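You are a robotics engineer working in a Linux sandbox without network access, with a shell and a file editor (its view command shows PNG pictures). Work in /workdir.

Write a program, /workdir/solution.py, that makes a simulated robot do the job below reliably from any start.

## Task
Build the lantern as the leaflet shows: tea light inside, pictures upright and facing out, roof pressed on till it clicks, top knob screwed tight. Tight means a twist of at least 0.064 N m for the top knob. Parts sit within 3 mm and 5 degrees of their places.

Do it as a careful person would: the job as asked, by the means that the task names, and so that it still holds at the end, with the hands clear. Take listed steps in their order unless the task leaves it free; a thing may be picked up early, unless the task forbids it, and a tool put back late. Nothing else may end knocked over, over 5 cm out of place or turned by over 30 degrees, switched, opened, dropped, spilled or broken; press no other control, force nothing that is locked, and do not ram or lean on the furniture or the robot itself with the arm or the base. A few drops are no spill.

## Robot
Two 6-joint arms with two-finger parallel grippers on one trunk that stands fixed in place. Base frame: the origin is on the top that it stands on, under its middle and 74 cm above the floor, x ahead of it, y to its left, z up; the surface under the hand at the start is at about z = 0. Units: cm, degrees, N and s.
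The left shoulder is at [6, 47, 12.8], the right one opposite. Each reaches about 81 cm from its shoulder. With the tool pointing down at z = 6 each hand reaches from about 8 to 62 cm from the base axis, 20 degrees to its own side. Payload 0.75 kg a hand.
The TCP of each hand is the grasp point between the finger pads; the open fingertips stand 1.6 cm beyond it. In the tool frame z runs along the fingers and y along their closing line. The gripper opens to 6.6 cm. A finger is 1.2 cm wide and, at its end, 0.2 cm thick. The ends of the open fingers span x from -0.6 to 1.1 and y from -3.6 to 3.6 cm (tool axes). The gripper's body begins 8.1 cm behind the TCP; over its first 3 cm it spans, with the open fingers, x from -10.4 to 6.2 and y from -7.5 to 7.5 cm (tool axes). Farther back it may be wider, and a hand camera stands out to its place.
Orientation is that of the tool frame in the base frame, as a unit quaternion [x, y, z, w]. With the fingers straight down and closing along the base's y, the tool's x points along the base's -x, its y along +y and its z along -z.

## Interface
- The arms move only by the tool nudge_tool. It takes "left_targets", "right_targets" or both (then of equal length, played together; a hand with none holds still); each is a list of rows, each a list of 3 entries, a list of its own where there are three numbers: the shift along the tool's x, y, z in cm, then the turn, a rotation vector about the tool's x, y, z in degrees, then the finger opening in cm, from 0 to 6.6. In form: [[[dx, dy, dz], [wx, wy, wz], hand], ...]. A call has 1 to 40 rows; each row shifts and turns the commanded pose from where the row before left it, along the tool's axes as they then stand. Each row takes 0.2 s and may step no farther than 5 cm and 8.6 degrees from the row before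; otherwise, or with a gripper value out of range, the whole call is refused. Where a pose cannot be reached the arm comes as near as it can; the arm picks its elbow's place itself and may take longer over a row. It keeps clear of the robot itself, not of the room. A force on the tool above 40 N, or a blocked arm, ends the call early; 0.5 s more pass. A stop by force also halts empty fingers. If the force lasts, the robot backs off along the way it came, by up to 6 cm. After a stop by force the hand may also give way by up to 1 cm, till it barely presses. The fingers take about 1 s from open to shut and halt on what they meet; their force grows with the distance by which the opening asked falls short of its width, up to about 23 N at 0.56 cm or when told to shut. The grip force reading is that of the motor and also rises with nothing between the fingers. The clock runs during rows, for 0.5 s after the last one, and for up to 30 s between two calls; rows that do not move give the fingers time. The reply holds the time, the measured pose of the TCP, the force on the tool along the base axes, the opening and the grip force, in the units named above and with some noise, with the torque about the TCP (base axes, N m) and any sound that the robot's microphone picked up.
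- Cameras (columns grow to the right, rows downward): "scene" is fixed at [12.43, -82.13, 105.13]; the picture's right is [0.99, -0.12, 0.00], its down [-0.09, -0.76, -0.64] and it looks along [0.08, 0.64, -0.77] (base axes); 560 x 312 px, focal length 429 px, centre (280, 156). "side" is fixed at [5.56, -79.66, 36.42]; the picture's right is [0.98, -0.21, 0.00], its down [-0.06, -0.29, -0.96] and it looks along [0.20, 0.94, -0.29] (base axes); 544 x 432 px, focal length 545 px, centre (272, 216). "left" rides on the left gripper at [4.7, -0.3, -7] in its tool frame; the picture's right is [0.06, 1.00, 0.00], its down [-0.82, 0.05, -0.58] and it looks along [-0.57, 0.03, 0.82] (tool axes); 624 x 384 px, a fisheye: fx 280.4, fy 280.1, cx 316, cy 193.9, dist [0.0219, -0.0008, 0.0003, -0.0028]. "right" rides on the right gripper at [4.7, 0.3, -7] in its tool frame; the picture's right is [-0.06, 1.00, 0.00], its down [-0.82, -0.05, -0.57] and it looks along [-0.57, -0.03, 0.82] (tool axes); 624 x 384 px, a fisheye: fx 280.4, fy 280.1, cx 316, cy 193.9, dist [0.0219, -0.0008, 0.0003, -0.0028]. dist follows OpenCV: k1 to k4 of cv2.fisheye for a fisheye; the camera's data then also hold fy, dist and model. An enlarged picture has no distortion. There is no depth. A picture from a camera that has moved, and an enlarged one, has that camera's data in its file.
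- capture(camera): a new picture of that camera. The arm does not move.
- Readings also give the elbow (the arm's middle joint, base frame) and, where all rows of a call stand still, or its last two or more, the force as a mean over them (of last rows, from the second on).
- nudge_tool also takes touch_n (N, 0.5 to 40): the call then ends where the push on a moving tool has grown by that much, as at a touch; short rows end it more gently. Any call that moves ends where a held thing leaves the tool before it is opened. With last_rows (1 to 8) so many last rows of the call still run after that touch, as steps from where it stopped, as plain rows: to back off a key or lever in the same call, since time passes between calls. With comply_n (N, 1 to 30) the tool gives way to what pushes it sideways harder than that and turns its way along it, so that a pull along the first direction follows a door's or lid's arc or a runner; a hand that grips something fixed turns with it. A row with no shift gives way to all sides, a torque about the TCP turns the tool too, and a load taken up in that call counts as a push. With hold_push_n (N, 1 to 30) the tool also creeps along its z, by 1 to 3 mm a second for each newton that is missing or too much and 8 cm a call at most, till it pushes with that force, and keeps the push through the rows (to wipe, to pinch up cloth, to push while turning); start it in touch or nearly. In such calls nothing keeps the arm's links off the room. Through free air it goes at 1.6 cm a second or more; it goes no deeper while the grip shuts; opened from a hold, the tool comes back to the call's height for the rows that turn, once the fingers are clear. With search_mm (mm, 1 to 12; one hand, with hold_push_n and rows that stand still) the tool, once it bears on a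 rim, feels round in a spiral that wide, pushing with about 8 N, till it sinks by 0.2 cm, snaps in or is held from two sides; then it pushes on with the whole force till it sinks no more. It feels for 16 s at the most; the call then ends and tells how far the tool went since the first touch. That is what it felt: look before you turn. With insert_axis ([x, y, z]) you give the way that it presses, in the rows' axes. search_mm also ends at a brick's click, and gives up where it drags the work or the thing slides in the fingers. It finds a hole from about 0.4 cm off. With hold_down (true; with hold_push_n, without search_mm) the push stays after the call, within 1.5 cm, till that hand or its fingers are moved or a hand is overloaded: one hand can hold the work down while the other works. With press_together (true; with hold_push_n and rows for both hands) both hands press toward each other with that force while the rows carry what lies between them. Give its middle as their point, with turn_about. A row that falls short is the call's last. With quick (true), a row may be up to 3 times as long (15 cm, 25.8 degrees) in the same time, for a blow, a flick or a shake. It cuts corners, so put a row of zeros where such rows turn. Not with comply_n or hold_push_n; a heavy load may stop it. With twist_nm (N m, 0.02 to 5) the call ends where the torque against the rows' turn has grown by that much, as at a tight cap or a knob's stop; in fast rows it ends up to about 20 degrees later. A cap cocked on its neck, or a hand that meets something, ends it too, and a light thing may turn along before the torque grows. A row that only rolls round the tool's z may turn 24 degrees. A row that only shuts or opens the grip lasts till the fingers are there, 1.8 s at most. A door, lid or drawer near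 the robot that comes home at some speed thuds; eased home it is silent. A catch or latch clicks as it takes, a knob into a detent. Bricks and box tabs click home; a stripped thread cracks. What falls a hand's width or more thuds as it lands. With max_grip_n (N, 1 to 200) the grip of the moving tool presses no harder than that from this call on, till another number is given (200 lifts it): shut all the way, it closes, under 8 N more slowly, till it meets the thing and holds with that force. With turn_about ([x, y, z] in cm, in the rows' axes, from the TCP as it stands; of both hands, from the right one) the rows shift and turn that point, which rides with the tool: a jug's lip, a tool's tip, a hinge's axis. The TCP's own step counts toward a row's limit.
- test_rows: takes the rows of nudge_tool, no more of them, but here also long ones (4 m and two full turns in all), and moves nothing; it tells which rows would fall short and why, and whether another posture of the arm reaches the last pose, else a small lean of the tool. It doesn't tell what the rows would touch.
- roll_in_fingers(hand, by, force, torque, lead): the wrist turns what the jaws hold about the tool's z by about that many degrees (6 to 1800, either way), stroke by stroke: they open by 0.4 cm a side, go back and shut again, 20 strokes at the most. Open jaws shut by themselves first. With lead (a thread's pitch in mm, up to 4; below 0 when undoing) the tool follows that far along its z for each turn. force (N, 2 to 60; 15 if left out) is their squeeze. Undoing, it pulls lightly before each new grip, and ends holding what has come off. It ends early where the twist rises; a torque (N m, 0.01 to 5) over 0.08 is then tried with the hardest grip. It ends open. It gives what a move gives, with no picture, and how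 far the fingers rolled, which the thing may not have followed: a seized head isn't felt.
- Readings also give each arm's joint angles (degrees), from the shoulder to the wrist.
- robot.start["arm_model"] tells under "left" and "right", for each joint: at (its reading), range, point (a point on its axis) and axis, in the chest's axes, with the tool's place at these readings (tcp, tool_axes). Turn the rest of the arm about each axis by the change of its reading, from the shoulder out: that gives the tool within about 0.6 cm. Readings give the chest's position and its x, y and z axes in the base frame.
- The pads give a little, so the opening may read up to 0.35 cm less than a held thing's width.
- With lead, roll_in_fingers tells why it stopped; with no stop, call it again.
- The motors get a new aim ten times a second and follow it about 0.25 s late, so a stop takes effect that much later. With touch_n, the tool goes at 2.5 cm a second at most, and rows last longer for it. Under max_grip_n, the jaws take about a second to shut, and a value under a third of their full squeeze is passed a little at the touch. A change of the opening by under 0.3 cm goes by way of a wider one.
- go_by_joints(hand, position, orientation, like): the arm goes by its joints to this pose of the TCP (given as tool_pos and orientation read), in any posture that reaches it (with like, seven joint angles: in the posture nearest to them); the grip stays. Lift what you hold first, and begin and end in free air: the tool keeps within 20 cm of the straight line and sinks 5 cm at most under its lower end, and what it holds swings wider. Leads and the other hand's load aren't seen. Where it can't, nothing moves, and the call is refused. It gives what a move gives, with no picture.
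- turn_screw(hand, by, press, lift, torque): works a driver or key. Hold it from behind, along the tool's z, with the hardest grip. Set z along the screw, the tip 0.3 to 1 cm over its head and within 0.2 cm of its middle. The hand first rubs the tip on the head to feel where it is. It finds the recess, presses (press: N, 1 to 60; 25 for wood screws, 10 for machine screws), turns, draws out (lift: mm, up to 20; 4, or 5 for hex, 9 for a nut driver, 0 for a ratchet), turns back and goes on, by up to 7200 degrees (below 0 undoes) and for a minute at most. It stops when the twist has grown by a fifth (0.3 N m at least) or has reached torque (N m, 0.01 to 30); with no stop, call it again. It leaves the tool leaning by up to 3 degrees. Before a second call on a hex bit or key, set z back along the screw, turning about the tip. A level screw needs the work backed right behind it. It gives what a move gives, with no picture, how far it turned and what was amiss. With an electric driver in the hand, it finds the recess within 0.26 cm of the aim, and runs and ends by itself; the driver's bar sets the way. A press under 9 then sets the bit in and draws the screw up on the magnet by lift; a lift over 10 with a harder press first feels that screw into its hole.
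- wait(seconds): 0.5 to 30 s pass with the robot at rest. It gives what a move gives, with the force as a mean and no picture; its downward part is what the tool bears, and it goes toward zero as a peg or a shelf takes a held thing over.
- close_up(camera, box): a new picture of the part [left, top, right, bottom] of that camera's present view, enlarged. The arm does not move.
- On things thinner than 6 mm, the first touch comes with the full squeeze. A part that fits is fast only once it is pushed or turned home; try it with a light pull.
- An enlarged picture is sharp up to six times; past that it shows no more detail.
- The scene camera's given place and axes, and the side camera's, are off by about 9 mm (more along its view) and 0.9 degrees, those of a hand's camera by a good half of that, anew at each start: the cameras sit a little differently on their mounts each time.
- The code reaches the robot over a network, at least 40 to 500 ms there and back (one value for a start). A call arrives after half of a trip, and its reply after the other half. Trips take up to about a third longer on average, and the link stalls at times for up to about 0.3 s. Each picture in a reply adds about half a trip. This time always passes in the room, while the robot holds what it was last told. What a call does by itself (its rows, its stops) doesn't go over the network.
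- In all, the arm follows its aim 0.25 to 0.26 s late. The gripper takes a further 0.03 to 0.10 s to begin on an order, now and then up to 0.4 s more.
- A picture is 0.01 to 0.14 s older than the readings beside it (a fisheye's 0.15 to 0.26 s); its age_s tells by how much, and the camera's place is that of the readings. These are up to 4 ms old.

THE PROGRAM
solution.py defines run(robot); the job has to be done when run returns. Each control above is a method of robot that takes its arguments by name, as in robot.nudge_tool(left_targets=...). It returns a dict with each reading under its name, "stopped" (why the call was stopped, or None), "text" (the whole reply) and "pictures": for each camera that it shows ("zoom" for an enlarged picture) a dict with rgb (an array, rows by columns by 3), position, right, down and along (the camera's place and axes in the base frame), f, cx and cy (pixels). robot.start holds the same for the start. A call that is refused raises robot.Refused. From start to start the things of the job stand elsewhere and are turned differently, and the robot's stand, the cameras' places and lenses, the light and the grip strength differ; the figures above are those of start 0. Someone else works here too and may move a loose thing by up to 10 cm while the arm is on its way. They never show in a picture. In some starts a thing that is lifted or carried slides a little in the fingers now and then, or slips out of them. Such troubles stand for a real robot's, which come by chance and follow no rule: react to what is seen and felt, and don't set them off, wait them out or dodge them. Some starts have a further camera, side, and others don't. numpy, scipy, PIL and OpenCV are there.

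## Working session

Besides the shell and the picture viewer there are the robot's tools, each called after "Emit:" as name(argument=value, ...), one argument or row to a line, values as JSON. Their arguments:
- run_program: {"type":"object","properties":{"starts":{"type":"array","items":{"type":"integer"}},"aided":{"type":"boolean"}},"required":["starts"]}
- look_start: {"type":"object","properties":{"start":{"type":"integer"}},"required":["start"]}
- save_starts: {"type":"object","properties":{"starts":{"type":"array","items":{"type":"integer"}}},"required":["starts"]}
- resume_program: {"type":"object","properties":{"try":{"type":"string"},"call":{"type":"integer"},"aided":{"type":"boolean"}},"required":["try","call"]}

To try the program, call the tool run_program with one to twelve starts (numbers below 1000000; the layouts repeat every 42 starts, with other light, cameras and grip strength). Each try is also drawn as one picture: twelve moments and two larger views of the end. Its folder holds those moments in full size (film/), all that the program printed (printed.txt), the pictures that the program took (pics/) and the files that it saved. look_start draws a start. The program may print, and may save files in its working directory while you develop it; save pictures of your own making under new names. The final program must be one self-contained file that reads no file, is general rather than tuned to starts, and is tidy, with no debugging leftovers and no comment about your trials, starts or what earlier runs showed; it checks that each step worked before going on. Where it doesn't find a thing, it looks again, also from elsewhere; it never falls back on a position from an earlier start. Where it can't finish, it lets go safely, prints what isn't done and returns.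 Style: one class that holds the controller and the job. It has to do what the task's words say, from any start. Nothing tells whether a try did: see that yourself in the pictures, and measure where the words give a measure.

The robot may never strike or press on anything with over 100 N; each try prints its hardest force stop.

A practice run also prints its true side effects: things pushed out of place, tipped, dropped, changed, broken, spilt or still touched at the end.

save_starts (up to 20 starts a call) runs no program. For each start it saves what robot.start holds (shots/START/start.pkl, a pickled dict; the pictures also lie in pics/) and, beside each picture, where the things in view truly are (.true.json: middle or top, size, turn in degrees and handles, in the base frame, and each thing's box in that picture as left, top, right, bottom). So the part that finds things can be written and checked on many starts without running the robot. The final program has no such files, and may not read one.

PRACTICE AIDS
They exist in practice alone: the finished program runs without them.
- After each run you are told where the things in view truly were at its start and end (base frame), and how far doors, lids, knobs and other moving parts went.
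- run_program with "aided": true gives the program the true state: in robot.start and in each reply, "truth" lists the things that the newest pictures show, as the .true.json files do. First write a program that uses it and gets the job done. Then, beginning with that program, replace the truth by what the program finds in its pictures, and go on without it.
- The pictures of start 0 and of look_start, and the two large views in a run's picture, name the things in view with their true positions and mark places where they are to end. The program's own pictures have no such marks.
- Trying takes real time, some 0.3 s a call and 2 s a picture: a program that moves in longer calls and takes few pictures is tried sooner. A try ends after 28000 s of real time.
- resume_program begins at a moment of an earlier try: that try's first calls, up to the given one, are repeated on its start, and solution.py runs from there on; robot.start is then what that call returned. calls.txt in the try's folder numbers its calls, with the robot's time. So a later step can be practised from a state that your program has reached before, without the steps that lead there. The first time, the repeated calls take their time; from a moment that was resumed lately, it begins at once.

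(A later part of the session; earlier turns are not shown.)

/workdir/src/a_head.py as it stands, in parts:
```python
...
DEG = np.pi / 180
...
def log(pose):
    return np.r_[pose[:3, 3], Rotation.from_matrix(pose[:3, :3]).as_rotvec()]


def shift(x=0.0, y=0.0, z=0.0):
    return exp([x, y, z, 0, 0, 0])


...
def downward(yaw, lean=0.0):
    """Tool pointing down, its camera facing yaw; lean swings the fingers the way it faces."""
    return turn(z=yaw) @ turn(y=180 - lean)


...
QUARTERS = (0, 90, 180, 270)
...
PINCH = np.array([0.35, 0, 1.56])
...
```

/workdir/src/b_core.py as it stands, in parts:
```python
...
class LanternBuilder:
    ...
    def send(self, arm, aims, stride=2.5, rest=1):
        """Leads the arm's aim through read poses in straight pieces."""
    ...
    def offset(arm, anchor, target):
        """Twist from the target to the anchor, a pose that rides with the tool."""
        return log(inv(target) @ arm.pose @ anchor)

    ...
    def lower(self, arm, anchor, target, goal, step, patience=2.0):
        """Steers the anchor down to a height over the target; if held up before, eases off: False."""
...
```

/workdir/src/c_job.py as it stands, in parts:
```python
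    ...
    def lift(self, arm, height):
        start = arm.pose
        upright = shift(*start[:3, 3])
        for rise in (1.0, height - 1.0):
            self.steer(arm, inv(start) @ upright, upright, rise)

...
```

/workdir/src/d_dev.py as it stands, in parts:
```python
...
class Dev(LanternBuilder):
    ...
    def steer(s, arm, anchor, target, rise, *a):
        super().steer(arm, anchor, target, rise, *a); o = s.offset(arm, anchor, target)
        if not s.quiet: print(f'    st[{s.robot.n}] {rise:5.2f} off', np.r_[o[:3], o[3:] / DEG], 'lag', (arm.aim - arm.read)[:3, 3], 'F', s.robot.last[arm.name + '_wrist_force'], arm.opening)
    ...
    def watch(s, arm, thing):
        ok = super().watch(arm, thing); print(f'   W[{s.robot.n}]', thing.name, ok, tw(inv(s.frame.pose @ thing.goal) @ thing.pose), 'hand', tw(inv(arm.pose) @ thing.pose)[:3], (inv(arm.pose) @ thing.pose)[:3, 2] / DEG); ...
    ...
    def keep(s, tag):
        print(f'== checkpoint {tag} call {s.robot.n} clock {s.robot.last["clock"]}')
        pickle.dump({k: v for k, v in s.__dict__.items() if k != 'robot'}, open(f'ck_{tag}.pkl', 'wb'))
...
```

```bash
cd /workdir && cat src/a_head.py
```

```text
"""Builds the lantern: tea light, four picture panels, roof and top knob.

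The arms' readings are too coarse for the grooves, so one Kalman filter holds the joint errors,
the camera mounts and the pose of every part, and is fed by fitting solid models of the parts to
the edges in the pictures. One hand works while the other one's camera watches from the side.
Lengths are in cm, poses are 4 x 4 matrices, twists are (shift, rotation vector in radians).
"""
from itertools import permutations, product
from types import SimpleNamespace as Record

import cv2
import numpy as np
from numpy.linalg import inv, norm
from scipy.spatial import ConvexHull
from scipy.spatial.transform import Rotation

DEG = np.pi / 180


# ---------------------------------------------------------------- poses and arm kinematics

def exp(twist):
    pose = np.eye(4)
    pose[:3, :3] = cv2.Rodrigues(np.array(twist[3:], float))[0]
    pose[:3, 3] = twist[:3]
    return pose


def log(pose):
    return np.r_[pose[:3, 3], Rotation.from_matrix(pose[:3, :3]).as_rotvec()]


def shift(x=0.0, y=0.0, z=0.0):
    return exp([x, y, z, 0, 0, 0])


def turn(x=0.0, y=0.0, z=0.0):
    return exp([0, 0, 0, x * DEG, y * DEG, z * DEG])


def rigid(position, rotation):
    return exp(np.r_[position, rotation.as_rotvec()])


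def apply(pose, points):
    return points @ pose[:3, :3].T + pose[:3, 3]


def adjoint(pose):
    """Matrix that takes a twist in the pose's own axes to the axes that the pose is given in."""
    axes = pose[:3, :3]
    return np.block([[axes, np.cross(pose[:3, 3], axes.T).T], [np.zeros((3, 3)), axes]])


def downward(yaw, lean=0.0):
    """Tool pointing down, its camera facing yaw; lean swings the fingers the way it faces."""
    return turn(z=yaw) @ turn(y=180 - lean)


def forward(arm, angles):
    """Tool pose, the twist of each joint (as columns) and a point on each joint's axis."""
    pose, points, axes = np.eye(4), np.empty((6, 3)), np.empty((6, 3))
    for i, (point, axis) in enumerate(zip(arm.points, arm.axes)):
        points[i], axes[i] = apply(pose, point), pose[:3, :3] @ axis
        joint = np.eye(4)
        joint[:3, :3] = cv2.Rodrigues(axis * (angles[i] - arm.zero[i]))[0]
        joint[:3, 3] = point - joint[:3, :3] @ point
        pose = pose @ joint
    return pose @ arm.tool, np.r_[np.cross(points, axes).T, axes.T], points


def inverse(arm, goal, angles):
    """Joint angles next to the given ones that put the tool at goal, or None."""
    weights = np.array([1, 1, 1, 20, 20, 20.0])
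    for _ in range(20):
        pose, twists, _ = forward(arm, angles)
        back = inv(pose)
        error = log(back @ goal) * weights
        if norm(error) < 2e-3:
            return angles
        slope = adjoint(back) @ twists * weights[:, None]
        step = np.linalg.solve(slope.T @ slope + 0.01 * np.eye(6), slope.T @ error)
        angles = angles + np.clip(step, -0.5, 0.5)
    return None


def levers(arm, angles):
    """How hard the hand's weight pulls at each joint; about 1 at the shoulder."""
    pose, twists, _ = forward(arm, angles)
    x, y, _ = apply(pose, np.array([0, 0, -8.0]))
    return twists.T @ [0, 0, -1, -y, x, 0] / 30


# ---------------------------------------------------------------- solid models of the parts

BLACK, GREY, ORANGE, WHITE, RED, BRASS, BENCH = range(7)
UNKNOWN, HIDDEN = -1, -2


def box(x, y, z):
    return np.array(list(product(x, y, z)), float)


def square(*levels):
    return np.concatenate([box((-half, half), (-half, half), [z]) for half, z in levels])


def lathe(*levels, sides=24):
    angles = np.arange(sides) * 2 * np.pi / sides
    return np.array([[r * np.cos(a), r * np.sin(a), z] for r, z in levels for a in angles])


def rim(x, y, z, count=24):
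    """Points along a level rectangle."""
    points = lathe((1, 0), sides=count)
    return points / np.abs(points).max(1, keepdims=True) * [x, y, 0] + [0, 0, z]


def model(*solids, probes=(), yaws=(0,)):
    """A part made of convex (corners, colour) solids, with sample points along its edges.

    probes are (colour, points) by which the part is spotted on the bench at any of the yaws.
    """
    planes, samples = [], []
    for corners, _ in solids:
        hull = ConvexHull(corners)
        faces = hull.equations
        face = (np.abs(faces[:, None] - faces).max(2) < 1e-5).argmax(1)
        planes.append(faces[np.unique(face)])
        for i, neighbours in enumerate(hull.neighbors):
            for opposite, j in enumerate(neighbours):
                if j > i and face[i] != face[j]:
                    a, b = corners[np.delete(hull.simplices[i], opposite)]
                    length = norm(b - a)
                    count = int(np.ceil(4 * np.sqrt(length)))
                    samples += [np.r_[a + (k + 0.5) / count * (b - a), (b - a) / length,
                                      faces[i, :3], faces[j, :3]] for k in range(count)]
    points, runs, front, back = np.split(np.array(samples), 4, axis=1)
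    corners = np.concatenate([corners for corners, _ in solids])
    middle = (corners.min(0) + corners.max(0)) / 2
    return Record(planes=np.concatenate(planes), first=np.cumsum([0] + [len(p) for p in planes[:-1]]),
                  colours=np.array([colour for _, colour in solids]), points=points, runs=runs,
                  front=front, back=back, middle=middle, radius=norm(corners - middle, axis=1).max(),
                  corners=corners, probes=probes, yaws=yaws)


FLOOR, POST_TOP, GROOVE = 1.78, 9.8, 3.83
PANEL_HEIGHT = 7.9
QUARTERS = (0, 90, 180, 270)
POST = (((3.47, 4.4), (3.47, 4.4)), ((4.04, 4.4), (3.04, 3.47)),
        ((3.04, 3.47), (4.04, 4.4)), ((3.04, 3.62), (3.04, 3.62)))
NEST = model((square((6.19, 0), (6.19, 0.39)), GREY),
             *[(apply(turn(z=yaw), box((4.47, 4.97), (-4.97, 4.97), (0.39, 1.15))), GREY) for yaw in QUARTERS])
FRAME = model((square((4.4, 0.39), (4.4, FLOOR)), BLACK), (lathe((2.27, FLOOR), (2.27, 2.25)), BLACK),
              *[(box(x, y, (FLOOR, POST_TOP)) * [a, b, 1], BLACK)
                for x, y in POST for a in (1, -1) for b in (1, -1)],
              probes=((BLACK, np.r_[rim(1, 1, FLOOR, 8), rim(3.3, 3.3, FLOOR)]),
                      (GREY, rim(5.5, 5.5, 0.4)), (BENCH, rim(7.2, 7.2, 0))), yaws=range(-45, 45, 15))
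RACK = model((box((-1.98, 1.98), (-8.93, 8.93), (0, 0.4)), ORANGE),
             *[(box(x, (-8.55, 8.55), (0.4, 2.1)), ORANGE) for x in ((-0.7, -0.2), (0.2, 0.7))],
             probes=((ORANGE, box((-1, 0, 1), np.linspace(-8, 8, 9), [0.6])),
                     (BENCH, np.r_[rim(3.2, 10.2, 0), box((-1, 0, 1), (-10, 10), [0])])),
             yaws=range(-90, 90, 10))
PANEL = model((box((-0.15, 0.15), (-3.4, 3.4), (0, PANEL_HEIGHT)), WHITE))
LIGHT = model((lathe((1.85, 0), (1.85, 1.76)), WHITE),
              (lathe((0.27, 1.76), (0.53, 2.54), (0.34, 3.32), (0.03, 4), sides=12), BRASS),
              probes=((WHITE, lathe((1.2, 1.3), sides=12)), (BENCH, lathe((3.3, 0.9), sides=16))))
ROOF = model((square((4.9, 0), (4.9, 0.9)), RED), (square((4.74, 0.9), (1.48, 2.79)), RED),
             (square((1.48, 2.79), (1.48, 4.5)), RED), (lathe((0.36, 4.5), (0.36, 5.5), sides=12), RED),
             probes=((RED, np.r_[rim(1, 1, 2, 8), rim(4.1, 4.1, 0.6)]), (BENCH, rim(6, 6, 0.4))),
             yaws=range(-45, 45, 15))
KNOB = model((lathe((1.29, 0), (1.29, 1.11), (0.45, 1.79)), BRASS),
             (lathe((0.45, 1.79), (0.81, 2.45), (0.6, 3.02), (0.1, 3.4), sides=16), BRASS),
             probes=((BRASS, lathe((0.6, 0.9), sides=8)), (BENCH, lathe((2.7, 0.9), sides=16))))
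LEAFLET = model((np.r_[box((0, 19), (-21, 21), [0]), box([13.5], (-21, 21), [26.5])], WHITE),
                probes=((WHITE, box([0.7], np.linspace(-20, 20, 15), [1.4])),
                        (BENCH, box([-1.5], np.linspace(-20, 20, 15), [0])),
                        (BENCH, box([1], (-25, -23, 23, 25), [0]))), yaws=range(-45, 46, 4))
TRUNK = model((lathe((4.8, 0), (4.8, 9), sides=12), HIDDEN),
              (np.r_[lathe((3, 9), sides=12), lathe((3, 70), sides=12) - [15, 0, 0]], HIDDEN))
COLUMN = model((lathe((8, 0), (6, 17), sides=12), HIDDEN))

# The fingers in tool axes, shut: as they are, and padded for masking them out of pictures.
PINCH = np.array([0.35, 0, 1.56])
FINGER = np.r_[box((-0.16, 0.88), (-0.02, 0.01), [1.56]), box((-2.18, 2), (0.56, 2.48), [-4])]
PADDED = np.r_[box((-0.5, 1.15), (-0.15, 0.3), [1.8]), box((-2.8, 2.6), (0.3, 3.2), (-4, -6.3))]
MASKS = {side: model((PADDED * [1, side, 1], HIDDEN)) for side in (1, -1)}
HAND_MASK = model((box((-3, 3), (-7.7, 7.7), (-13, -6.3)), HIDDEN), (box((-10.6, 6.4), (-3, 3), (-22, -6.3)), HIDDEN))
# Spheres (x, y, z, radius) in tool axes that cover a finger and the rest of the hand.
FINGER_BALLS = np.array([[0.35, 0.1, 1.05, 0.55], [0.3, 0.5, -0.3, 0.9], [0.2, 0.9, -2.2, 1.5],
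                         [0, 1.3, -5, 2.2]])
HAND_BALLS = np.array([[0, y, -10.6, 3] for y in (-5, -2.5, 0, 2.5, 5)] + [
    [-7.6, 0, -11, 3.2], [-4, 0, -13, 3], [4.7, 0, -7.6, 1.6], [0, 0, -15, 4], [0, 0, -20, 5]])


def distance(thing, points):
    """Rough signed distance from each point to a placed model."""
    planes = thing.model.planes
    heights = apply(inv(thing.pose), points) @ planes[:, :3].T + planes[:, 3]
    return np.maximum.reduceat(heights, thing.model.first, 1).min(1)


# ---------------------------------------------------------------- pictures

# Ranges of brightness, red against blue and green against both, with the bench as the reference.
PALETTE = np.array([[(-3, -0.45), (-0.3, 0.25), (-0.1, 0.1)],
                    [(-0.5, 0.45), (-0.2, 0.15), (-0.1, 0.1)],
                    [(-1.5, 0.6), (0.9, 3), (-0.25, 0.3)],
                    [(-0.35, 1.2), (-0.15, 0.35), (-0.1, 0.12)],
                    [(-2, 0.6), (0.35, 3), (-1, -0.15)],
                    [(-1.2, 0.8), (0.5, 3), (0.2, 1)],
                    [(-0.7, 0.4), (-0.6, -0.24), (-0.1, 0.1)]], np.float32)
LEEWAY = np.array([0.15, 0.08, 0.06], np.float32)
BENCH_RGB = np.array([95, 118, 145], np.float32)
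GRID = box(np.arange(-15, 62, 0.75), np.arange(-62, 65, 0.75), [0])


def make_view(picture, gain):
    """A picture with its lens, balanced on the bench's blue (by gain where too little shows)."""
    rgb = picture["rgb"].astype(np.float32)
    pixels = rgb[::4, ::4].reshape(-1, 3)
    blue = pixels[(pixels[:, 2] > 1.15 * pixels[:, 0]) & (pixels[:, 2] > 55)]
    if len(blue) > 0.1 * len(pixels):
        gain = BENCH_RGB / np.median(blue, 0)
    smooth = cv2.GaussianBlur(rgb * gain, (0, 0), 0.7)
    red, green, blue = np.log(smooth + 15).transpose(2, 0, 1)
    tones = np.dstack([(red + green + blue) / 3 - np.log(BENCH_RGB + 15).mean(), red - blue,
                       green - (red + blue) / 2])
    axes = Rotation.from_matrix(np.c_[picture["right"], picture["down"], picture["along"]])
    return Record(pose=rigid(picture["position"], axes), smooth=smooth, tones=tones, gain=gain,
                  focal=np.array([picture["f"], picture.get("fy", picture["f"])]),
                  centre=np.array([picture["cx"], picture["cy"]]) - 0.5, maps={},
                  fisheye=picture["dist"] if picture.get("model") == "fisheye" else None,
                  size=np.array(rgb.shape[1::-1]))


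def bend(view, angle):
    return np.polyval(np.r_[view.fisheye[::-1], 1], angle ** 2)


def project(view, points):
    local = (points - view.pose[:3, 3]) @ view.pose[:3, :3]
    flat, depth = local[..., :2], local[..., 2:]
    if view.fisheye is None:
        return view.centre + view.focal * flat / np.maximum(depth, 1e-3)
    radius = norm(flat, axis=-1, keepdims=True) + 1e-9
    angle = np.minimum(np.arctan2(radius, depth), 1.5)
    return view.centre + view.focal * flat * angle * bend(view, angle) / radius


def rays(view, pixels):
    flat = (pixels - view.centre) / view.focal
    radius = norm(flat, axis=1, keepdims=True) + 1e-9
    angle = np.arctan(radius)
    if view.fisheye is not None:
        for _ in range(5):
            angle = radius / bend(view, angle)
    return np.c_[flat / radius * np.sin(angle), np.cos(angle)] @ view.pose[:3, :3].T


def likeness(tones, colour):
    excess = tones - np.clip(tones, PALETTE[colour, :, 0], PALETTE[colour, :, 1])
    return np.exp(-0.5 * ((excess / LEEWAY) ** 2).sum(-1))


def colour_map(view, colour):
    if colour not in view.maps:
        view.maps[colour] = likeness(view.tones, colour)
    return view.maps[colour]


def lookup(image, pixels, outside=0.0):
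    column, row = np.rint(np.moveaxis(pixels, -1, 0)).astype(int)
    inside = (column >= 0) & (row >= 0) & (column < image.shape[1]) & (row < image.shape[0])
    return np.where(inside, image[row * inside, column * inside], outside)


def spot(views, part):
    """(score, pose) of the places on the bench whose colours suit the part, best first."""
    def seen(colour, points):
        pixels = [project(view, points) for view in views]
        shown, bench = (np.max([lookup(colour_map(view, c), at, outside) for view, at in zip(views, pixels)], 0)
                        for c, outside in ((colour, 0.3), (BENCH, 0.0)))
        return shown if colour == BENCH else shown * (1 - bench)

    colour, points = part.probes[0]
    near = GRID[seen(colour, GRID + points.mean(0)) > 0.35]
    scores = np.ones((len(part.yaws), len(near)))
    for score, yaw in zip(scores, part.yaws):
        for colour, points in part.probes:
            alive = score > 0.3
            score[alive] *= seen(colour, near[alive, None] + apply(turn(z=yaw), points)).mean(1)
    found = []
    while scores.size and scores.max() > 0.3 and len(found) < 4:
        i, j = np.unravel_index(scores.argmax(), scores.shape)
        found.append((scores[i, j], shift(*near[j]) @ turn(z=part.yaws[i])))
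        scores[:, norm(near - near[j], axis=1) < part.radius + 1] = 0
    return found


def cast(things, origin, directions):
    """Depth, colour, face normal and index of the thing that each ray meets first."""
    count = len(directions)
    depth, normal = np.full(count, np.inf), np.zeros((count, 3))
    colour, owner = np.full(count, UNKNOWN), np.full(count, -1)
    for index, thing in enumerate(things):
        part = thing.model
        middle = apply(thing.pose, part.middle) - origin
        close = np.flatnonzero((directions @ middle) ** 2 > middle @ middle - part.radius ** 2)
        if not len(close):
            continue
        normals = part.planes[:, :3] @ thing.pose[:3, :3].T
        rate = directions[close] @ normals.T + 1e-12
        reach = -(normals @ (origin - thing.pose[:3, 3]) + part.planes[:, 3]) / rate
        entries = np.where(rate < 0, reach, -np.inf)
        enter = np.maximum.reduceat(entries, part.first, 1)
        leave = np.minimum.reduceat(np.where(rate > 0, reach, np.inf), part.first, 1)
        enter[(enter > leave) | (enter < 0)] = np.inf
        nearest = enter.min(1)
        wins = nearest < depth[close]
        hit = close[wins]
        depth[hit], owner[hit], colour[hit] = nearest[wins], index, part.colours[enter[wins].argmin(1)]
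        normal[hit] = normals[(entries[wins] == nearest[wins, None]).argmax(1)]
    return depth, colour, normal, owner


def outline(view, part, pose, others):
    """The part's visible edge points, their normals in the picture and the colours on both sides."""
    things = [Record(model=part, pose=pose)] + others
    origin = view.pose[:3, 3]
    sight = part.points - apply(inv(pose), origin)
    front, back = (part.front * sight).sum(1) < 0, (part.back * sight).sum(1) < 0
    pixels = project(view, apply(pose, part.points))
    run = project(view, apply(pose, part.points + 0.01 * part.runs)) - pixels
    keep = ((front != back) | (front & ((part.front * part.back).sum(1) < 0.85)))
    keep &= (pixels > 4).all(1) & (pixels < view.size - 5).all(1)
    keep &= norm(run, axis=1) * norm(sight, axis=1) > 0.002 * view.focal[0]
    pixels, run, far = pixels[keep], run[keep], norm(sight[keep], axis=1)
    across = run[:, ::-1] * [-1, 1] / norm(run, axis=1, keepdims=True)
    depth = cast(things, origin, sight[keep] @ pose[:3, :3].T / far[:, None])[0]
    left_depth, left, left_face, left_owner = cast(things, origin, rays(view, pixels - 1.5 * across))
    right_depth, right, right_face, right_owner = cast(things, origin, rays(view, pixels + 1.5 * across))
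    seen = (depth > far - 0.05) & ((left_owner == 0) | (right_owner == 0))
    seen &= (left != HIDDEN) & (right != HIDDEN)
    seen &= (left != right) | ((left_face * right_face).sum(1) < 0.9) | (np.maximum(left_depth, right_depth) > far + 2)
    return Record(points=part.points[keep][seen], across=across[seen], left=left[seen], right=right[seen])


def pixel_slopes(view, pose, points):
    """Pixels of a part's points, and how they move with a twist of the part."""
    pixels = project(view, apply(pose, points))
    moved = [project(view, apply(pose @ exp(1e-4 * twist), points)) for twist in np.eye(6)]
    return pixels, (np.stack(moved, 2) - pixels[..., None]) / 1e-4


def side_likeness(tones, colour, opposite):
    """How well tones suit one side of an edge; an unknown side is bench, or unlike the other side."""
    own = likeness(tones, np.where(colour == UNKNOWN, BENCH, colour)[:, None])
    unlike = 0.6 * (1 - likeness(tones, opposite[:, None]))
    return np.where((colour == UNKNOWN)[:, None], np.maximum(own, unlike), own)


def edge_peaks(view, edge, pixels, reach):
    """Offsets and weights of the colour steps along each edge point's normal."""
    gap = 4 if view.fisheye is not None else 6
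    steps = np.arange(-2 * reach - gap, 2 * reach + gap + 1) / 2
    x, y = (pixels[:, None] + steps[:, None] * edge.across[:, None]).astype(np.float32).transpose(2, 0, 1)
    tones, smooth = (cv2.remap(image, x, y, cv2.INTER_LINEAR, borderMode=cv2.BORDER_REPLICATE)
                     for image in (view.tones, view.smooth))
    slope = norm(smooth[:, gap + 2:2 - gap] - smooth[:, gap - 2:-2 - gap], axis=2)
    before, after = np.roll(slope, 1, 1), np.roll(slope, -1, 1)
    peak = (slope >= before) & (slope > after)
    peak[:, [0, -1]] = False
    fraction = 0.5 * (before - after) / np.minimum(before - 2 * slope + after, -1e-6)
    left, right = tones[:, :-2 * gap], tones[:, 2 * gap:]
    weight = peak * np.clip((norm(left - right, axis=2) - 0.05) / 0.2, 0, 1) * np.clip(slope / 8, 0, 1)
    weight *= 0.05 + side_likeness(left, edge.left, edge.right)
    weight *= 0.05 + side_likeness(right, edge.right, edge.left)
    return steps[gap:-gap] + 0.5 * np.clip(fraction, -0.5, 0.5), weight


def rough_fit(view, part, pose, others, prior):
    """Twist of the part that best matches the colours, by a grid over what is least certain."""
    twist, root, span = np.zeros(6), np.linalg.cholesky(prior), 3.0
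    while True:
        edge = outline(view, part, pose @ exp(twist), others)
        border = np.flatnonzero(edge.left != edge.right)
        if len(border) < 8:
            return twist
        border = border[::len(border) // 150 + 1]
        pixels, slopes = pixel_slopes(view, pose @ exp(twist), edge.points[border])
        _, spread, axes = np.linalg.svd(slopes.reshape(-1, 6) @ root / np.sqrt(len(border)), False)
        if span * spread[0] < 5:
            return twist
        step = max(span * spread[0] / 10, 1.5)
        counts = (np.minimum(span * spread[0], 3 * spread[:3]) / step).astype(int)
        grid = box(*[np.arange(-n, n + 1) * step / s for n, s in zip(counts, spread)])
        tries = grid @ axes[:3] @ root.T
        moved = pixels + np.einsum("nak,tk->tna", slopes, tries)
        score = np.ones(moved.shape[:2])
        for sign, sides, opposites in ((-1, edge.left, edge.right), (1, edge.right, edge.left)):
            beside = moved + sign * (1 + 0.6 * step) * edge.across[border]
            for colour, opposite in set(zip(sides[border], opposites[border])):
                image = colour_map(view, BENCH if colour == UNKNOWN else colour)
                if colour == UNKNOWN:
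                    image = np.maximum(image, 0.6 * (1 - colour_map(view, opposite)))
                these = (sides[border] == colour) & (opposites[border] == opposite)
                score[:, these] *= lookup(cv2.GaussianBlur(image, (0, 0), 0.4 * step), beside[:, these], 0.4)
        unlikely = (np.linalg.solve(root, (twist + tries).T) ** 2).sum(0)
        twist = twist + tries[(score.mean(1) - 0.004 * unlikely).argmax()]
        span /= 5


def fit(view, part, pose, others, prior):
    """Twist that lays the part's edges on the picture's, its covariance and the share of them found."""
    twist, stiffness = rough_fit(view, part, pose, others, prior), inv(prior)
    far = norm(apply(pose, part.middle) - view.pose[:3, 3])
    blur = max(0.8 * max(1, view.focal[0] / 600) ** 0.5, 0.028 * view.focal[0] / max(far, 10))
    for stage, width in enumerate(blur * np.array([6, 5, 4, 3, 2.5, 2, 1.5, 1.2, 1, 1, 1])):
        if stage % 4 == 0:
            edge = outline(view, part, pose @ exp(twist), others)
        border = edge.left != edge.right
        if border.sum() < 8:
            return twist, prior, 0.0
        pixels, slopes = pixel_slopes(view, pose @ exp(twist), edge.points)
        slopes = np.einsum("nak,na->nk", slopes, edge.across)
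        widths = np.minimum(width, blur + 1.5 * np.sqrt((slopes @ prior * slopes).sum(1)))
        offsets, weights = edge_peaks(view, edge, pixels, int(3 * width + 2))
        weights = weights * np.exp(-0.5 * (offsets / widths[:, None]) ** 2)
        total = weights.sum(1) + 1e-9
        found = total / (total + 0.15)
        trust = found * np.where(border, 1, 0.4) / widths ** 2 * min(1, 120 / len(pixels))
        curvature = slopes.T @ (slopes * trust[:, None]) + stiffness
        pull = slopes.T @ (trust * (weights * offsets).sum(1) / total) - stiffness @ twist
        twist = twist + np.linalg.solve(curvature, pull)
    return twist, inv(curvature), found[border].mean() / 0.88
```

```bash
cd /workdir && cat src/d_dev.py src/e_script.py mk.sh lib.py an9.py; ls runs | tail -20
```

```text
# ================================================================ development only
import pickle, time, os, traceback
np.set_printoptions(suppress=True, linewidth=200, precision=2)
def tw(T): x = log(T); return np.r_[x[:3], x[3:] / DEG]
class Tap:
    def __init__(s, robot): s.robot = robot; s.start = robot.start; s.Refused = robot.Refused; s.n = 0; s.tape = [('start', {}, robot.start)]; s.truth = None; s.last = robot.start
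    def __getattr__(s, name):
        def call(**kw):
            r = getattr(s.robot, name)(**kw); s.n += 1
            s.tape.append((name, kw, {k: ({c: {a: b for a, b in p.items() if a != 'rgb'} for c, p in v.items()} if k == 'pictures' else v) for k, v in r.items()}))
            if 'clock' in r: s.last = r
            if r.get('truth'): s.truth = r['truth']
            extra = [l for l in r['text'].split('\n') if not l.startswith(('left_', 'right_', 'chest', 'clock', 'taken')) and 'joints allow' not in l and 'of its own' not in l]
            if extra or r['stopped']: print(f'  [{s.n}] {name}:', r['stopped'], ' | '.join(extra)[:400])
            return r
        return call
_fit = fit; LAST = {}
def fit(view, part, pose, others, prior):
    out = _fit(view, part, pose, others, prior); LAST.update(out=out, pose=pose @ exp(out[0]), others=others, prior=prior, cam=view.pose); return out
class Dev(LanternBuilder):
    shots = []; quiet = False
    def look(s, arm, *a, **k):
        v = super().look(arm, *a, **k); v.n = s.robot.n; v.marks = []; Dev.shots.append(Record(n=v.n, name=arm.name, im=np.clip(v.smooth, 0, 255).astype(np.uint8), marks=v.marks)); return v
    def match(s, view, thing, *a, **k):
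        ok = super().match(view, thing, *a, **k); t, c, sup = LAST['out']
        if sup > 0:
            keep = view.pose; view.pose = LAST['cam']
            e = outline(view, thing.model, LAST['pose'], LAST['others']); view.marks.append((project(view, apply(LAST['pose'], e.points)), ok)); view.pose = keep
            if not s.quiet or not ok: print(f'   m[{view.n}] {view.arm.name[0]} f{view.focal[0]:.0f} {thing.name:9s} {"ok" if ok else "NO"} sup {sup:.2f} n {len(e.points)} chi {t @ np.linalg.solve(LAST["prior"], t):.0f}', np.r_[t[:3], t[3:] / DEG])
        return ok
    def route(s, arm, angles):
        p, sp = super().route(arm, angles)
        if sp < -0.4: print('  route spare', arm.name, round(sp, 1))
        return p, sp
    def steer(s, arm, anchor, target, rise, *a):
        super().steer(arm, anchor, target, rise, *a); o = s.offset(arm, anchor, target)
        if not s.quiet: print(f'    st[{s.robot.n}] {rise:5.2f} off', np.r_[o[:3], o[3:] / DEG], 'lag', (arm.aim - arm.read)[:3, 3], 'F', s.robot.last[arm.name + '_wrist_force'], arm.opening)
    count = None
    def steps_left(s):
        left = super().steps_left()
        if len(left) != s.count: s.count = len(left); s.keep(f's{9 - len(left)}'); s.truth()
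        return left
    def truth(s, only=''):
        for t in s.robot.truth or []:
            if only in t['name'] and 'leaflet' not in t['name']: print('   TRUE', t['name'], t.get('centre'), 'yaw', t.get('yaw'), 'tilt', t.get('tilt'))
    def back_off(s):
        print('   ' + traceback.format_exc().replace('\n', '\n   ')[-900:]); s.keep(f'b{s.robot.n}'); super().back_off(); s.truth()
    def grasp(s, arm, thing, grip):
        print(f'## [{s.robot.n}] grasp', thing.name, arm.name, 'at', tw(thing.pose), 'grip', tw(grip)); super().grasp(arm, thing, grip)
    def set_down(s, arm, place):
        print(f'## [{s.robot.n}] set_down', tw(place)); super().set_down(arm, place)
    def look_out(s, arm, pose):
        print(f'## [{s.robot.n}] look_out', arm.name, pose[:3, 3]); return super().look_out(arm, pose)
    def line_up(s, arm, seat):
        print(f'## [{s.robot.n}] line_up'); super().line_up(arm, seat)
    def watch(s, arm, thing):
        ok = super().watch(arm, thing); print(f'   W[{s.robot.n}]', thing.name, ok, tw(inv(s.frame.pose @ thing.goal) @ thing.pose), 'hand', tw(inv(arm.pose) @ thing.pose)[:3], (inv(arm.pose) @ thing.pose)[:3, 2] / DEG); return ok
    def leave(s, arm, *a):
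        print(f'## [{s.robot.n}] leave', tw(inv(s.frame.pose @ arm.load.goal) @ arm.load.pose)); super().leave(arm, *a)
    def stroke(s, arm):
        e = lambda: apply(inv(s.roof.pose) @ arm.pose, PINCH * [0, 0, 1]); n = len(s.twists)
        print(f'## [{s.robot.n}] stroke knob', tw(inv(s.roof.pose) @ s.knob.pose)[:5], 'tips', e(), 'lag', (arm.aim - arm.read)[:3, 3]); super().stroke(arm)
        print('     twists', *[round(t * 100) for t in s.twists[n:]], 'tips', e(), 'tight', s.tight); s.truth('knob')
    def report(s):
        for t in s.known(): print('   ', t.name, tw(t.pose), np.sqrt(np.diag(s.cov[t.index, t.index]))[:3], *([round(t.clarity, 1), round(getattr(t, 'contrast', -1), 2)] if t.name == 'panel' else []))
        for a in s.arms: print('   ', a.name, *(a.errors / DEG), a.mount[:3, 3])
    def keep(s, tag):
        print(f'== checkpoint {tag} call {s.robot.n} clock {s.robot.last["clock"]}')
        pickle.dump({k: v for k, v in s.__dict__.items() if k != 'robot'}, open(f'ck_{tag}.pkl', 'wb'))
    def restore(s, f):
        s.__dict__.update(pickle.load(open(f, 'rb')))
        for t in s.panels:
            if t.seat is not None: t.seat = min(PANEL_SEATS, key=lambda p: norm(p - t.seat))
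            if hasattr(t, 'goal'): t.goal = min(PANEL_SEATS, key=lambda p: norm(p - t.goal))
        for t, m in zip(s.things, [NEST, FRAME, RACK, RACK] + [PANEL] * 4 + [LIGHT, ROOF, KNOB, LEAFLET]): t.model = m
    def dump(s):
        os.makedirs('ov', exist_ok=True)
        for v in Dev.shots:
            im = np.ascontiguousarray((255 * (v.im[..., ::-1] / 255.) ** 0.75).astype(np.uint8))
            for uv, ok in v.marks:
                for u in uv: cv2.circle(im, (int(u[0] * 8), int(u[1] * 8)), 7, (0, 255, 0) if ok else (255, 0, 255), -1, cv2.LINE_AA, 3)
            cv2.imwrite(f'ov/{v.n:04d}_{v.name}.jpg', im, [1, 88])
        if TAPE: pickle.dump(s.robot.tape, open('tape.pkl', 'wb'))
TAPE = True
def run(robot):
    t0 = time.process_time(); s = Dev.__new__(Dev); tap = Tap(robot)
    try:
        if RESUME: s.robot = tap; s.restore(RESUME[0]); tap.n = RESUME[1]
        else: s.__init__(tap)
        script(s)
    except BaseException as e:
        print(traceback.format_exc())
        if not isinstance(e, Exception): raise
    finally:
        s.dump(); print('calls', tap.n, 'pictures', len(Dev.shots), 'cpu', round(time.process_time() - t0), 'clock', tap.last['clock'])
RESUME = None
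def script(s):
    s.build(); s.report()
#!/bin/bash
cd /workdir
if [ "$1" = final ]; then cat src/a_head.py src/b_core.py src/c_job.py > solution.py
else cat src/a_head.py src/b_core.py src/c_job.py src/d_dev.py src/e_script.py > solution.py; fi
python3 -c "import ast;ast.parse(open('solution.py').read())" && wc -l solution.py
import sys
src=''.join(open(f'/workdir/src/{f}.py').read() for f in('a_head','b_core','c_job','d_dev'))
exec(src)
def load(ck):
    s=Dev.__new__(Dev);s.restore(ck);return s
def joints(run,ck,h,lo=0,hi=9999):
    tape=pickle.load(open(f'runs/{run}/tape.pkl','rb'));s=load(ck);arm=s.arms[h=='right'];aim=arm.aim;n=int(os.environ.get('N0',0));qa=arm.angles;prev=None
    for name,kw,r in tape[1:]:
        n+=1
        if name!='nudge_tool' or h+'_targets' not in kw: continue
        for d,w,g in kw[h+'_targets']: aim=aim@exp(np.r_[d,np.array(w)*DEG])
        read=rigid(r[h+'_tool_pos'],Rotation.from_quat(r[h+'_orientation']));q=inverse(arm,read,np.array(r[h+'_joint angles'])[JOINTS]*DEG);qa=inverse(arm,aim,q)
        if prev is not None and lo<=n<=hi: print(n,len(kw[h+'_targets']),'daim',(qa-prev[0])/DEG,'dq',(q-prev[1])/DEG,'q-aim',(q-qa)/DEG)
        prev=qa,q
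    print(q/DEG)
import pickle,sys
for run in sys.argv[1:]:
    tape=pickle.load(open(f'runs/{run}/tape.pkl','rb')); last=None; print(run)
    for n,(name,kw,r) in enumerate(tape):
        h=[l for l in r['text'].split('\n') if 'heard' in l]
        if h: print(n,h)
        t={x['name'].split()[-1]:x for x in r.get('truth') or []}
        if 'roof' in t and t['roof']['centre'][2]>11:
            cur=[(k,t[k]['centre'],t[k]['yaw'],t[k]['tilt'],t[k]['foot_top_z']) for k in('frame','roof','knob') if k in t]
            key=str(t['roof'])
            if key!=last: print(n,*cur)
            last=key
011_start0
012_start0
013_start0
014_start0
015_start0
016_start0
017_start0
018_start0
019_start0
020_start0
021_start0
022_start0
023_start0
024_start0
025_start0
026_start0
027_start1
027_start18
027_start2
027_start5
```

```bash
cd /workdir && for s in 2 18; do echo "=== $s"; grep -n "heard" runs/027_start$s/printed.txt; done; n=$(grep -n "heard: pop" runs/027_start2/printed.txt | head -1 | cut -d: -f1); sed -n "$((n-32)),$((n+14))p" runs/027_start2/printed.txt | cut -c1-190
```

```text
=== 2
471:  [303] nudge_tool: None heard: snap
536:  [348] nudge_tool: None heard: pop
=== 18
457:  [292] nudge_tool: None heard: snap
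561:  [378] nudge_tool: None heard: pop
    st[326] -0.85 off [ 0.1  -0.05  0.62  0.1  -0.03  0.24] lag [-0.5  -0.08 -0.24] F [0.4, -1.3, 4.3] 4.78
    st[327] -0.37 off [ 0.05 -0.12  0.16  0.01  0.01  0.23] lag [-0.56  0.01 -0.15] F [0.0, -0.3, 3.5] 4.78
    st[328] -0.20 off [ 0.06 -0.12 -0.06 -0.19  0.08 -0.14] lag [-0.64  0.05 -0.13] F [0.0, -2.2, 3.6] 4.78
    st[330]  1.00 off [-0.06  0.41  0.01  1.24  0.28 -0.09] lag [-0.5  -0.38  0.84] F [0.6, -0.5, -4.6] 2.45
    st[331]  4.00 off [-0.31  0.26  3.88  1.02  0.14  0.38] lag [-0.22 -0.42  0.98] F [-0.1, -0.4, -6.3] 2.45
   m[334] l f722 nest      ok sup 1.00 n 12 chi 0 [-0.03  0.08 -0.04  0.14  0.   -0.19]
   m[334] l f722 roof      ok sup 0.97 n 165 chi 1 [-0.03 -0.01 -0.08 -0.14 -0.11  0.18]
   m[334] l f722 top knob  ok sup 0.94 n 85 chi 1 [ 0.06  0.01 -0.04 -0.37 -0.85 -0.28]
   m[335] r f637 nest      ok sup 0.90 n 126 chi 2 [-0.16 -0.06  0.19  0.36  0.45  0.06]
   m[335] r f637 frame     ok sup 0.77 n 103 chi 9 [ 0.08  0.07 -0.05 -0.17  0.02  0.08]
   m[335] r f637 roof      ok sup 0.88 n 254 chi 4 [ 0.02  0.04 -0.03  0.08 -0.32 -0.14]
   m[335] r f637 top knob  ok sup 0.67 n 62 chi 1 [-0.3   0.26  0.12 -1.72 -2.33  1.01]
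   W[335] top knob True [ 0.34  0.04  3.79 -0.63 -1.08 -0.49] hand [0.03 0.01 1.91] [  0.53   0.33 -57.29]
## [335] line_up
    st[336] -1.13 off [ 0.11 -0.11  2.93 -0.42 -0.25 -0.22] lag [-0.19 -0.09 -0.25] F [-0.5, 0.9, 1.8] 2.44
    st[337] -0.62 off [-0.   -0.11  2.28 -0.37  0.   -0.  ] lag [-0.23 -0.03 -0.22] F [-0.1, -0.6, 3.9] 2.44
    st[338] -0.23 off [ 0.05 -0.04  1.95 -0.34 -0.16  0.14] lag [-0.24 -0.08 -0.12] F [1.2, -2.1, 3.1] 2.44
    st[339] -0.20 off [ 0.01  0.05  1.9   0.05 -0.02  0.14] lag [-0.18 -0.09 -0.26] F [-1.1, 1.2, 2.2] 2.44
   m[340] l f666 nest      ok sup 1.00 n 16 chi 0 [-0.05  0.03 -0.04  0.07  0.05 -0.09]
   m[340] l f666 roof      ok sup 1.00 n 114 chi 3 [ 0.06 -0.    0.02 -0.05  0.17  0.12]
   m[340] l f666 top knob  ok sup 0.85 n 107 chi 0 [ 0.   -0.    0.    0.1   0.07 -0.22]
   m[341] r f718 nest      ok sup 0.90 n 115 chi 3 [-0.08 -0.03  0.05  0.11  0.23  0.03]
   m[341] r f718 frame     ok sup 0.79 n 106 chi 7 [ 0.06  0.05 -0.04 -0.12 -0.01  0.06]
   m[341] r f718 roof      ok sup 0.85 n 254 chi 3 [ 0.02  0.03 -0.01  0.08 -0.13 -0.1 ]
   m[341] r f718 top knob  ok sup 0.51 n 57 chi 1 [-0.24  0.21  0.15 -2.82 -2.62 -0.56]
   W[341] top knob True [-0.02  0.09  1.86 -0.25  0.18 -0.15] hand [0.02 0.01 1.94] [  0.3    0.34 -57.29]
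    st[342] -0.25 off [-0.05  0.09  1.69 -0.16  0.11 -0.16] lag [-0.11 -0.06 -0.34] F [-0.8, 1.7, 2.6] 2.44
    st[343] -0.25 off [-0.12  0.16  1.47  0.05  0.38 -0.01] lag [ 0.03 -0.01 -0.37] F [0.3, -0.4, 3.5] 2.44
    st[344] -0.25 off [-0.1   0.06  1.17  0.08  0.22 -0.03] lag [ 0.04  0.04 -0.33] F [-0.2, -1.5, 3.4] 2.44
    st[345] -0.25 off [-0.    0.04  0.83  0.03  0.12 -0.05] lag [ 0.04 -0.   -0.24] F [2.2, -4.8, 7.6] 2.46
    st[346] -0.25 off [-0.01  0.03  0.82 -0.07  0.19 -0.05] lag [ 0.06  0.   -0.48] F [0.6, -4.1, 10.3] 2.46
    st[347] -0.25 off [-0.04  0.02  0.82 -0.07  0.19  0.04] lag [ 0.07  0.03 -0.73] F [0.1, -2.0, 10.8] 2.46
  [348] nudge_tool: None heard: pop
    st[348] -0.25 off [-0.06  0.01  0.79 -0.31  0.24  0.03] lag [ 0.09  0.07 -0.94] F [-4.3, 5.3, 10.1] 2.46
## [349] stroke knob [ 0.02 -0.05  5.32 -0.08  0.21] tips [ 0.04 -0.03  5.7 ] lag [ 0.1   0.06 -0.46]
     twists 1 3 3 4 7 5 4 4 -1 3 0 3 7 3 5 3 3 5 4 4 5 4 -1 5 4 2 2 2 tips [0.   0.06 5.52] tight False
   TRUE top knob [24.6, 4.9, 16.0] yaw -63.0 tilt 0
== checkpoint s8 call 379 clock 587.9
   TRUE electric tea light [24.6, 4.9, 3.8] yaw 180.0 tilt 0
   TRUE picture panel [24.5, 8.8, 5.8] yaw -180.0 tilt 0
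   TRUE picture panel [28.3, 5.0, 5.8] yaw 90.0 tilt 0
   TRUE picture panel [24.6, 1.2, 5.8] yaw 0.0 tilt 0
   TRUE picture panel [20.7, 5.0, 5.8] yaw -90.0 tilt 0
   TRUE lantern roof [24.6, 4.9, 11.9] yaw 0.0 tilt 0
   TRUE top knob [24.6, 4.9, 16.0] yaw -63.0 tilt 0
   TRUE lantern frame [24.6, 5.0, 5.1] yaw -90.0 tilt 0
   m[381] l f561 nest      ok sup 1.00 n 16 chi 0 [-0.01  0.   -0.17  0.09  0.06 -0.02]
```

```bash
cd /workdir && n=$(grep -n "heard: pop" runs/027_start18/printed.txt | head -1 | cut -d: -f1); sed -n "$((n-22)),$((n+10))p" runs/027_start18/printed.txt | cut -c1-190;  n=$(grep -n "heard: pop" runs/027_start5/printed.txt | head -1 | cut -d: -f1); sed -n "$((n-22)),$((n+6))p" runs/027_start5/printed.txt | cut -c1-190
```

```text
   m[365] r f622 roof      ok sup 0.91 n 254 chi 1 [-0.02  0.01  0.03  0.11 -0.07  0.07]
   m[365] r f622 top knob  ok sup 0.78 n 172 chi 0 [ 0.06  0.03 -0.07  0.87 -1.05 -1.43]
   W[365] top knob True [-0.13  0.03  3.47  0.5  -0.76 -0.94] hand [0.   0.01 1.55] [  0.39   0.29 -57.29]
## [365] line_up
    st[366] -0.94 off [-0.06  0.01  2.57  0.17 -0.46 -0.39] lag [-0.01  0.09  0.29] F [3.5, -8.5, 1.7] 2.42
    st[367] -0.40 off [-0.01 -0.01  2.17  0.03 -0.26 -0.15] lag [-0.03  0.09  0.29] F [2.9, -8.2, 2.3] 2.42
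    st[368] -0.20 off [ 0.    0.02  1.99  0.04 -0.27  0.04] lag [-0.02  0.08  0.26] F [2.6, -8.3, 1.8] 2.42
    st[369] -0.20 off [-0.03 -0.06  1.75 -0.2   0.25  0.11] lag [-0.05  0.13  0.31] F [3.9, -9.4, 1.6] 2.42
   m[370] l f621 nest      ok sup 1.00 n 19 chi 0 [ 0.03 -0.01 -0.01 -0.   -0.03  0.  ]
   m[370] l f621 roof      ok sup 1.00 n 120 chi 0 [ 0.01  0.01  0.01 -0.1   0.01 -0.03]
   m[370] l f621 top knob  ok sup 0.77 n 112 chi 1 [-0.03 -0.    0.03  0.23  1.07 -3.52]
   m[371] r f708 nest      ok sup 0.83 n 133 chi 6 [-0.01  0.01  0.03  0.11 -0.08 -0.45]
   m[371] r f708 frame     ok sup 0.96 n 115 chi 4 [ 0.02  0.05 -0.04 -0.11  0.01  0.15]
   m[371] r f708 roof      ok sup 0.93 n 245 chi 4 [ 0.01 -0.01  0.07  0.08 -0.    0.11]
   m[371] r f708 top knob  ok sup 0.74 n 176 chi 0 [ 0.02  0.04  0.02  0.66 -2.09  1.27]
   W[371] top knob True [-0.07 -0.05  1.78 -0.03  0.47  0.02] hand [0.01 0.01 1.54] [  0.11   0.2  -57.3 ]
    st[372] -0.25 off [ 0.   -0.01  1.61 -0.04  0.47  0.05] lag [-0.05  0.08  0.23] F [1.3, -5.2, 0.6] 2.42
    st[373] -0.25 off [-0.   -0.02  1.59 -0.04  0.47  0.05] lag [-0.07  0.08  0.01] F [2.2, -6.5, 2.7] 2.42
    st[374] -0.25 off [ 0.08 -0.06  1.48 -0.26  0.32  0.07] lag [-0.15  0.02 -0.13] F [1.7, -3.0, 3.2] 2.42
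    st[375] -0.25 off [ 0.1  -0.01  1.21 -0.26  0.31  0.12] lag [-0.16 -0.05 -0.11] F [1.1, -3.0, 3.4] 2.42
    st[376] -0.25 off [ 0.03  0.04  1.11 -0.35  0.1   0.13] lag [-0.11 -0.05 -0.27] F [0.6, -0.2, 2.2] 2.42
    st[377] -0.25 off [-0.    0.01  0.94 -0.35  0.09  0.16] lag [-0.1  -0.04 -0.35] F [0.7, -1.2, 5.4] 2.42
  [378] nudge_tool: None heard: pop
    st[378] -0.25 off [ 0.    0.    0.92 -0.37  0.09 -0.09] lag [-0.1  -0.04 -0.58] F [0.0, 2.9, 7.6] 2.42
    st[379] -0.25 off [-0.01 -0.01  0.91 -0.27  0.04 -0.1 ] lag [-0.11 -0.02 -0.82] F [-2.3, 6.6, 10.1] 2.42
    st[380] -0.25 off [-0.01 -0.02  0.89 -0.12  0.08 -0.1 ] lag [-0.13 -0.01 -1.05] F [-0.9, 0.1, 14.2] 2.42
## [381] stroke knob [ 0.   -0.04  5.34 -0.24  0.17] tips [ 0.01 -0.03  5.33] lag [-0.12 -0.01 -0.56]
     twists 4 3 7 1 2 3 2 2 5 6 6 3 2 2 6 2 5 6 8 6 4 1 8 3 4 6 6 2 tips [0.05 0.08 4.95] tight False
   TRUE top knob [19.5, 15.0, 16.0] yaw -174.0 tilt 0
== checkpoint s8 call 411 clock 646.1
   TRUE electric tea light [19.4, 15.0, 3.8] yaw 69.0 tilt 0
   TRUE picture panel [19.4, 18.9, 5.8] yaw 180.0 tilt 0
   TRUE picture panel [23.3, 15.1, 5.8] yaw 90.0 tilt 0
   m[411] r f780 top knob  ok sup 0.74 n 226 chi 0 [-0.08  0.04 -0.02  0.09 -0.59 -1.7 ]
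   W[411] top knob True [-0.07 -0.    0.74 -0.06  0.04 -0.23] hand [0.01 0.   1.64] [  0.99   0.04 -57.29]
## [412] stroke knob [ 0.   -0.01  5.29 -0.17  0.01] tips [-0.    0.01  5.34] lag [-0.19  0.05 -0.03]
     twists 9 -1 3 4 3 5 2 4 1 4 6 4 4 5 5 4 5 3 3 6 4 4 4 5 2 2 3 4 tips [-0.11 -0.03  5.3 ] tight False
   TRUE top knob [19.5, 0.0, 16.0] yaw 59.0 tilt 0
   m[444] l f576 nest      ok sup 0.97 n 17 chi 0 [-0.03 -0.01 -0.16  0.06  0.11  0.21]
   m[444] l f576 roof      ok sup 0.96 n 124 chi 7 [-0.05 -0.02  0.1   0.03 -0.19 -0.39]
   m[444] l f576 top knob  ok sup 0.72 n 186 chi 0 [ 0.08  0.05 -0.04  0.15  0.18  1.84]
   m[445] r f783 nest      ok sup 0.95 n 106 chi 1 [ 0.01 -0.05 -0.03  0.01 -0.05  0.07]
   m[445] r f783 frame     ok sup 0.81 n 110 chi 2 [ 0.03 -0.01  0.02 -0.04 -0.04 -0.13]
   m[445] r f783 roof      ok sup 0.89 n 202 chi 1 [ 0.01  0.01  0.02 -0.06  0.07  0.01]
   m[445] r f783 top knob  ok sup 0.94 n 50 chi 3 [-0.03 -0.01 -0.05 -0.02 -0.04  0.  ]
   W[445] top knob True [-0.04  0.02  0.64  0.04  0.11 -0.2 ] hand [-0.01  0.    1.53] [ -0.1   -0.62 -57.29]
   m[448] l f546 nest      ok sup 1.00 n 15 chi 0 [-0.06  0.14 -0.09  0.24  0.11  0.03]
   m[448] l f546 roof      ok sup 0.99 n 135 chi 4 [-0.07 -0.04  0.04  0.05 -0.04 -0.13]
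   m[448] l f546 top knob  ok sup 0.80 n 196 chi 3 [-0.04 -0.03  0.05  0.14 -0.02 -0.  ]
   m[449] r f784 nest      ok sup 0.96 n 106 chi 1 [-0.01 -0.01  0.    0.04 -0.07  0.08]
   m[449] r f784 frame     ok sup 0.80 n 111 chi 1 [ 0.01  0.    0.01 -0.09 -0.04 -0.07]
   m[449] r f784 roof      ok sup 0.88 n 205 chi 1 [ 0.01  0.01  0.01 -0.    0.05  0.04]
   m[449] r f784 top knob  ok sup 0.73 n 226 chi 0 [-0.09  0.04  0.02 -0.26 -1.31 -1.16]
   W[449] top knob True [-0.07  0.01  0.66  0.11  0.09 -0.2 ] hand [-0.05  0.06  1.57] [  0.86  -0.01 -57.29]
## [450] stroke knob [-0.   -0.    5.2  -0.05  0.08] tips [ 0.02 -0.07  5.2 ] lag [-0.2   0.09  0.04]
  [459] nudge_tool: None heard: pop
     twists 2 0 3 5 3 4 8 3 1 3 2 4 5 3 4 0 3 2 1 3 3 1 3 4 3 1 2 4 tips [-0.08  0.04  5.18] tight False
   TRUE top knob [19.5, 0.0, 15.9] yaw 139.0 tilt 0
   m[482] l f576 nest      ok sup 0.98 n 16 chi 0 [-0.04 -0.03 -0.19  0.05  0.12  0.16]
   m[482] l f576 roof      ok sup 0.90 n 125 chi 14 [-0.06  0.01  0.08 -0.11 -0.24 -0.63]
   m[482] l f576 top knob  ok sup 0.78 n 198 chi 0 [ 0.07  0.04 -0.05  0.01  0.06 -0.08]
   m[483] r f788 nest      ok sup 0.94 n 106 chi 1 [-0.03  0.05  0.02  0.09 -0.02  0.02]
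```

```bash
cd /workdir && cat > src/e_script.py <<'EOF'
RESUME = ('/workdir/runs/027_start2/ck_s9.pkl', 641)
def tr(s):
    for t in s.robot.truth or []:
        if 'roof' in t['name']: print('      T', t['centre'], t['yaw'], t['tilt'], t['foot_top_z'])
def script(s):
    arm = s.screwer
    s.watch(arm, s.knob); tr(s)
    best = min(QUARTERS, key=lambda y: norm(log(inv(s.roof.pose @ downward(y)) @ arm.pose)[3:]))
    grip = downward(best) @ shift(*-PINCH)
    s.lower(arm, inv(grip), s.roof.pose, 6, 1); s.steer(arm, inv(grip), s.roof.pose, 0, 1)
    s.watch(arm, s.knob)
    s.lower(arm, inv(grip), s.roof.pose, 3.2, 1); tr(s)
    s.watch(arm, s.knob)
    s.clicked = False
    for i in range(16):
        s.send(arm, [shift(z=-0.25) @ arm.aim]); o = s.offset(arm, inv(grip), s.roof.pose)
        print(i, np.r_[o[:3], o[3:] / DEG], 'lag', (arm.aim - arm.read)[:3, 3], 'F', s.robot.last[arm.name + '_wrist_force']); tr(s)
        if s.clicked: break
    s.send(arm, [shift(z=3) @ arm.aim]); tr(s)
    s.lift(arm, 7); tr(s); s.keep('x')
EOF
./mk.sh; grep -n "RESUME" src/d_dev.py; ls runs/027_start2; tail -5 runs/027_start2/calls.txt | cut -c1-200
```

```text
1389 solution.py
90:        if RESUME: s.robot = tap; s.restore(RESUME[0]); tap.n = RESUME[1]
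calls.txt
ck_s0.pkl
ck_s1.pkl
ck_s2.pkl
ck_s3.pkl
ck_s4.pkl
ck_s5.pkl
ck_s6.pkl
ck_s7.pkl
ck_s8.pkl
ck_s9.pkl
film
film.png
ov
pics
printed.txt
solution.py
tape.pkl
639 979.6 s nudge_tool
640 980.8 s nudge_tool
641 982.1 s nudge_tool
642 986.9 s nudge_tool
643 991.9 s nudge_tool
```

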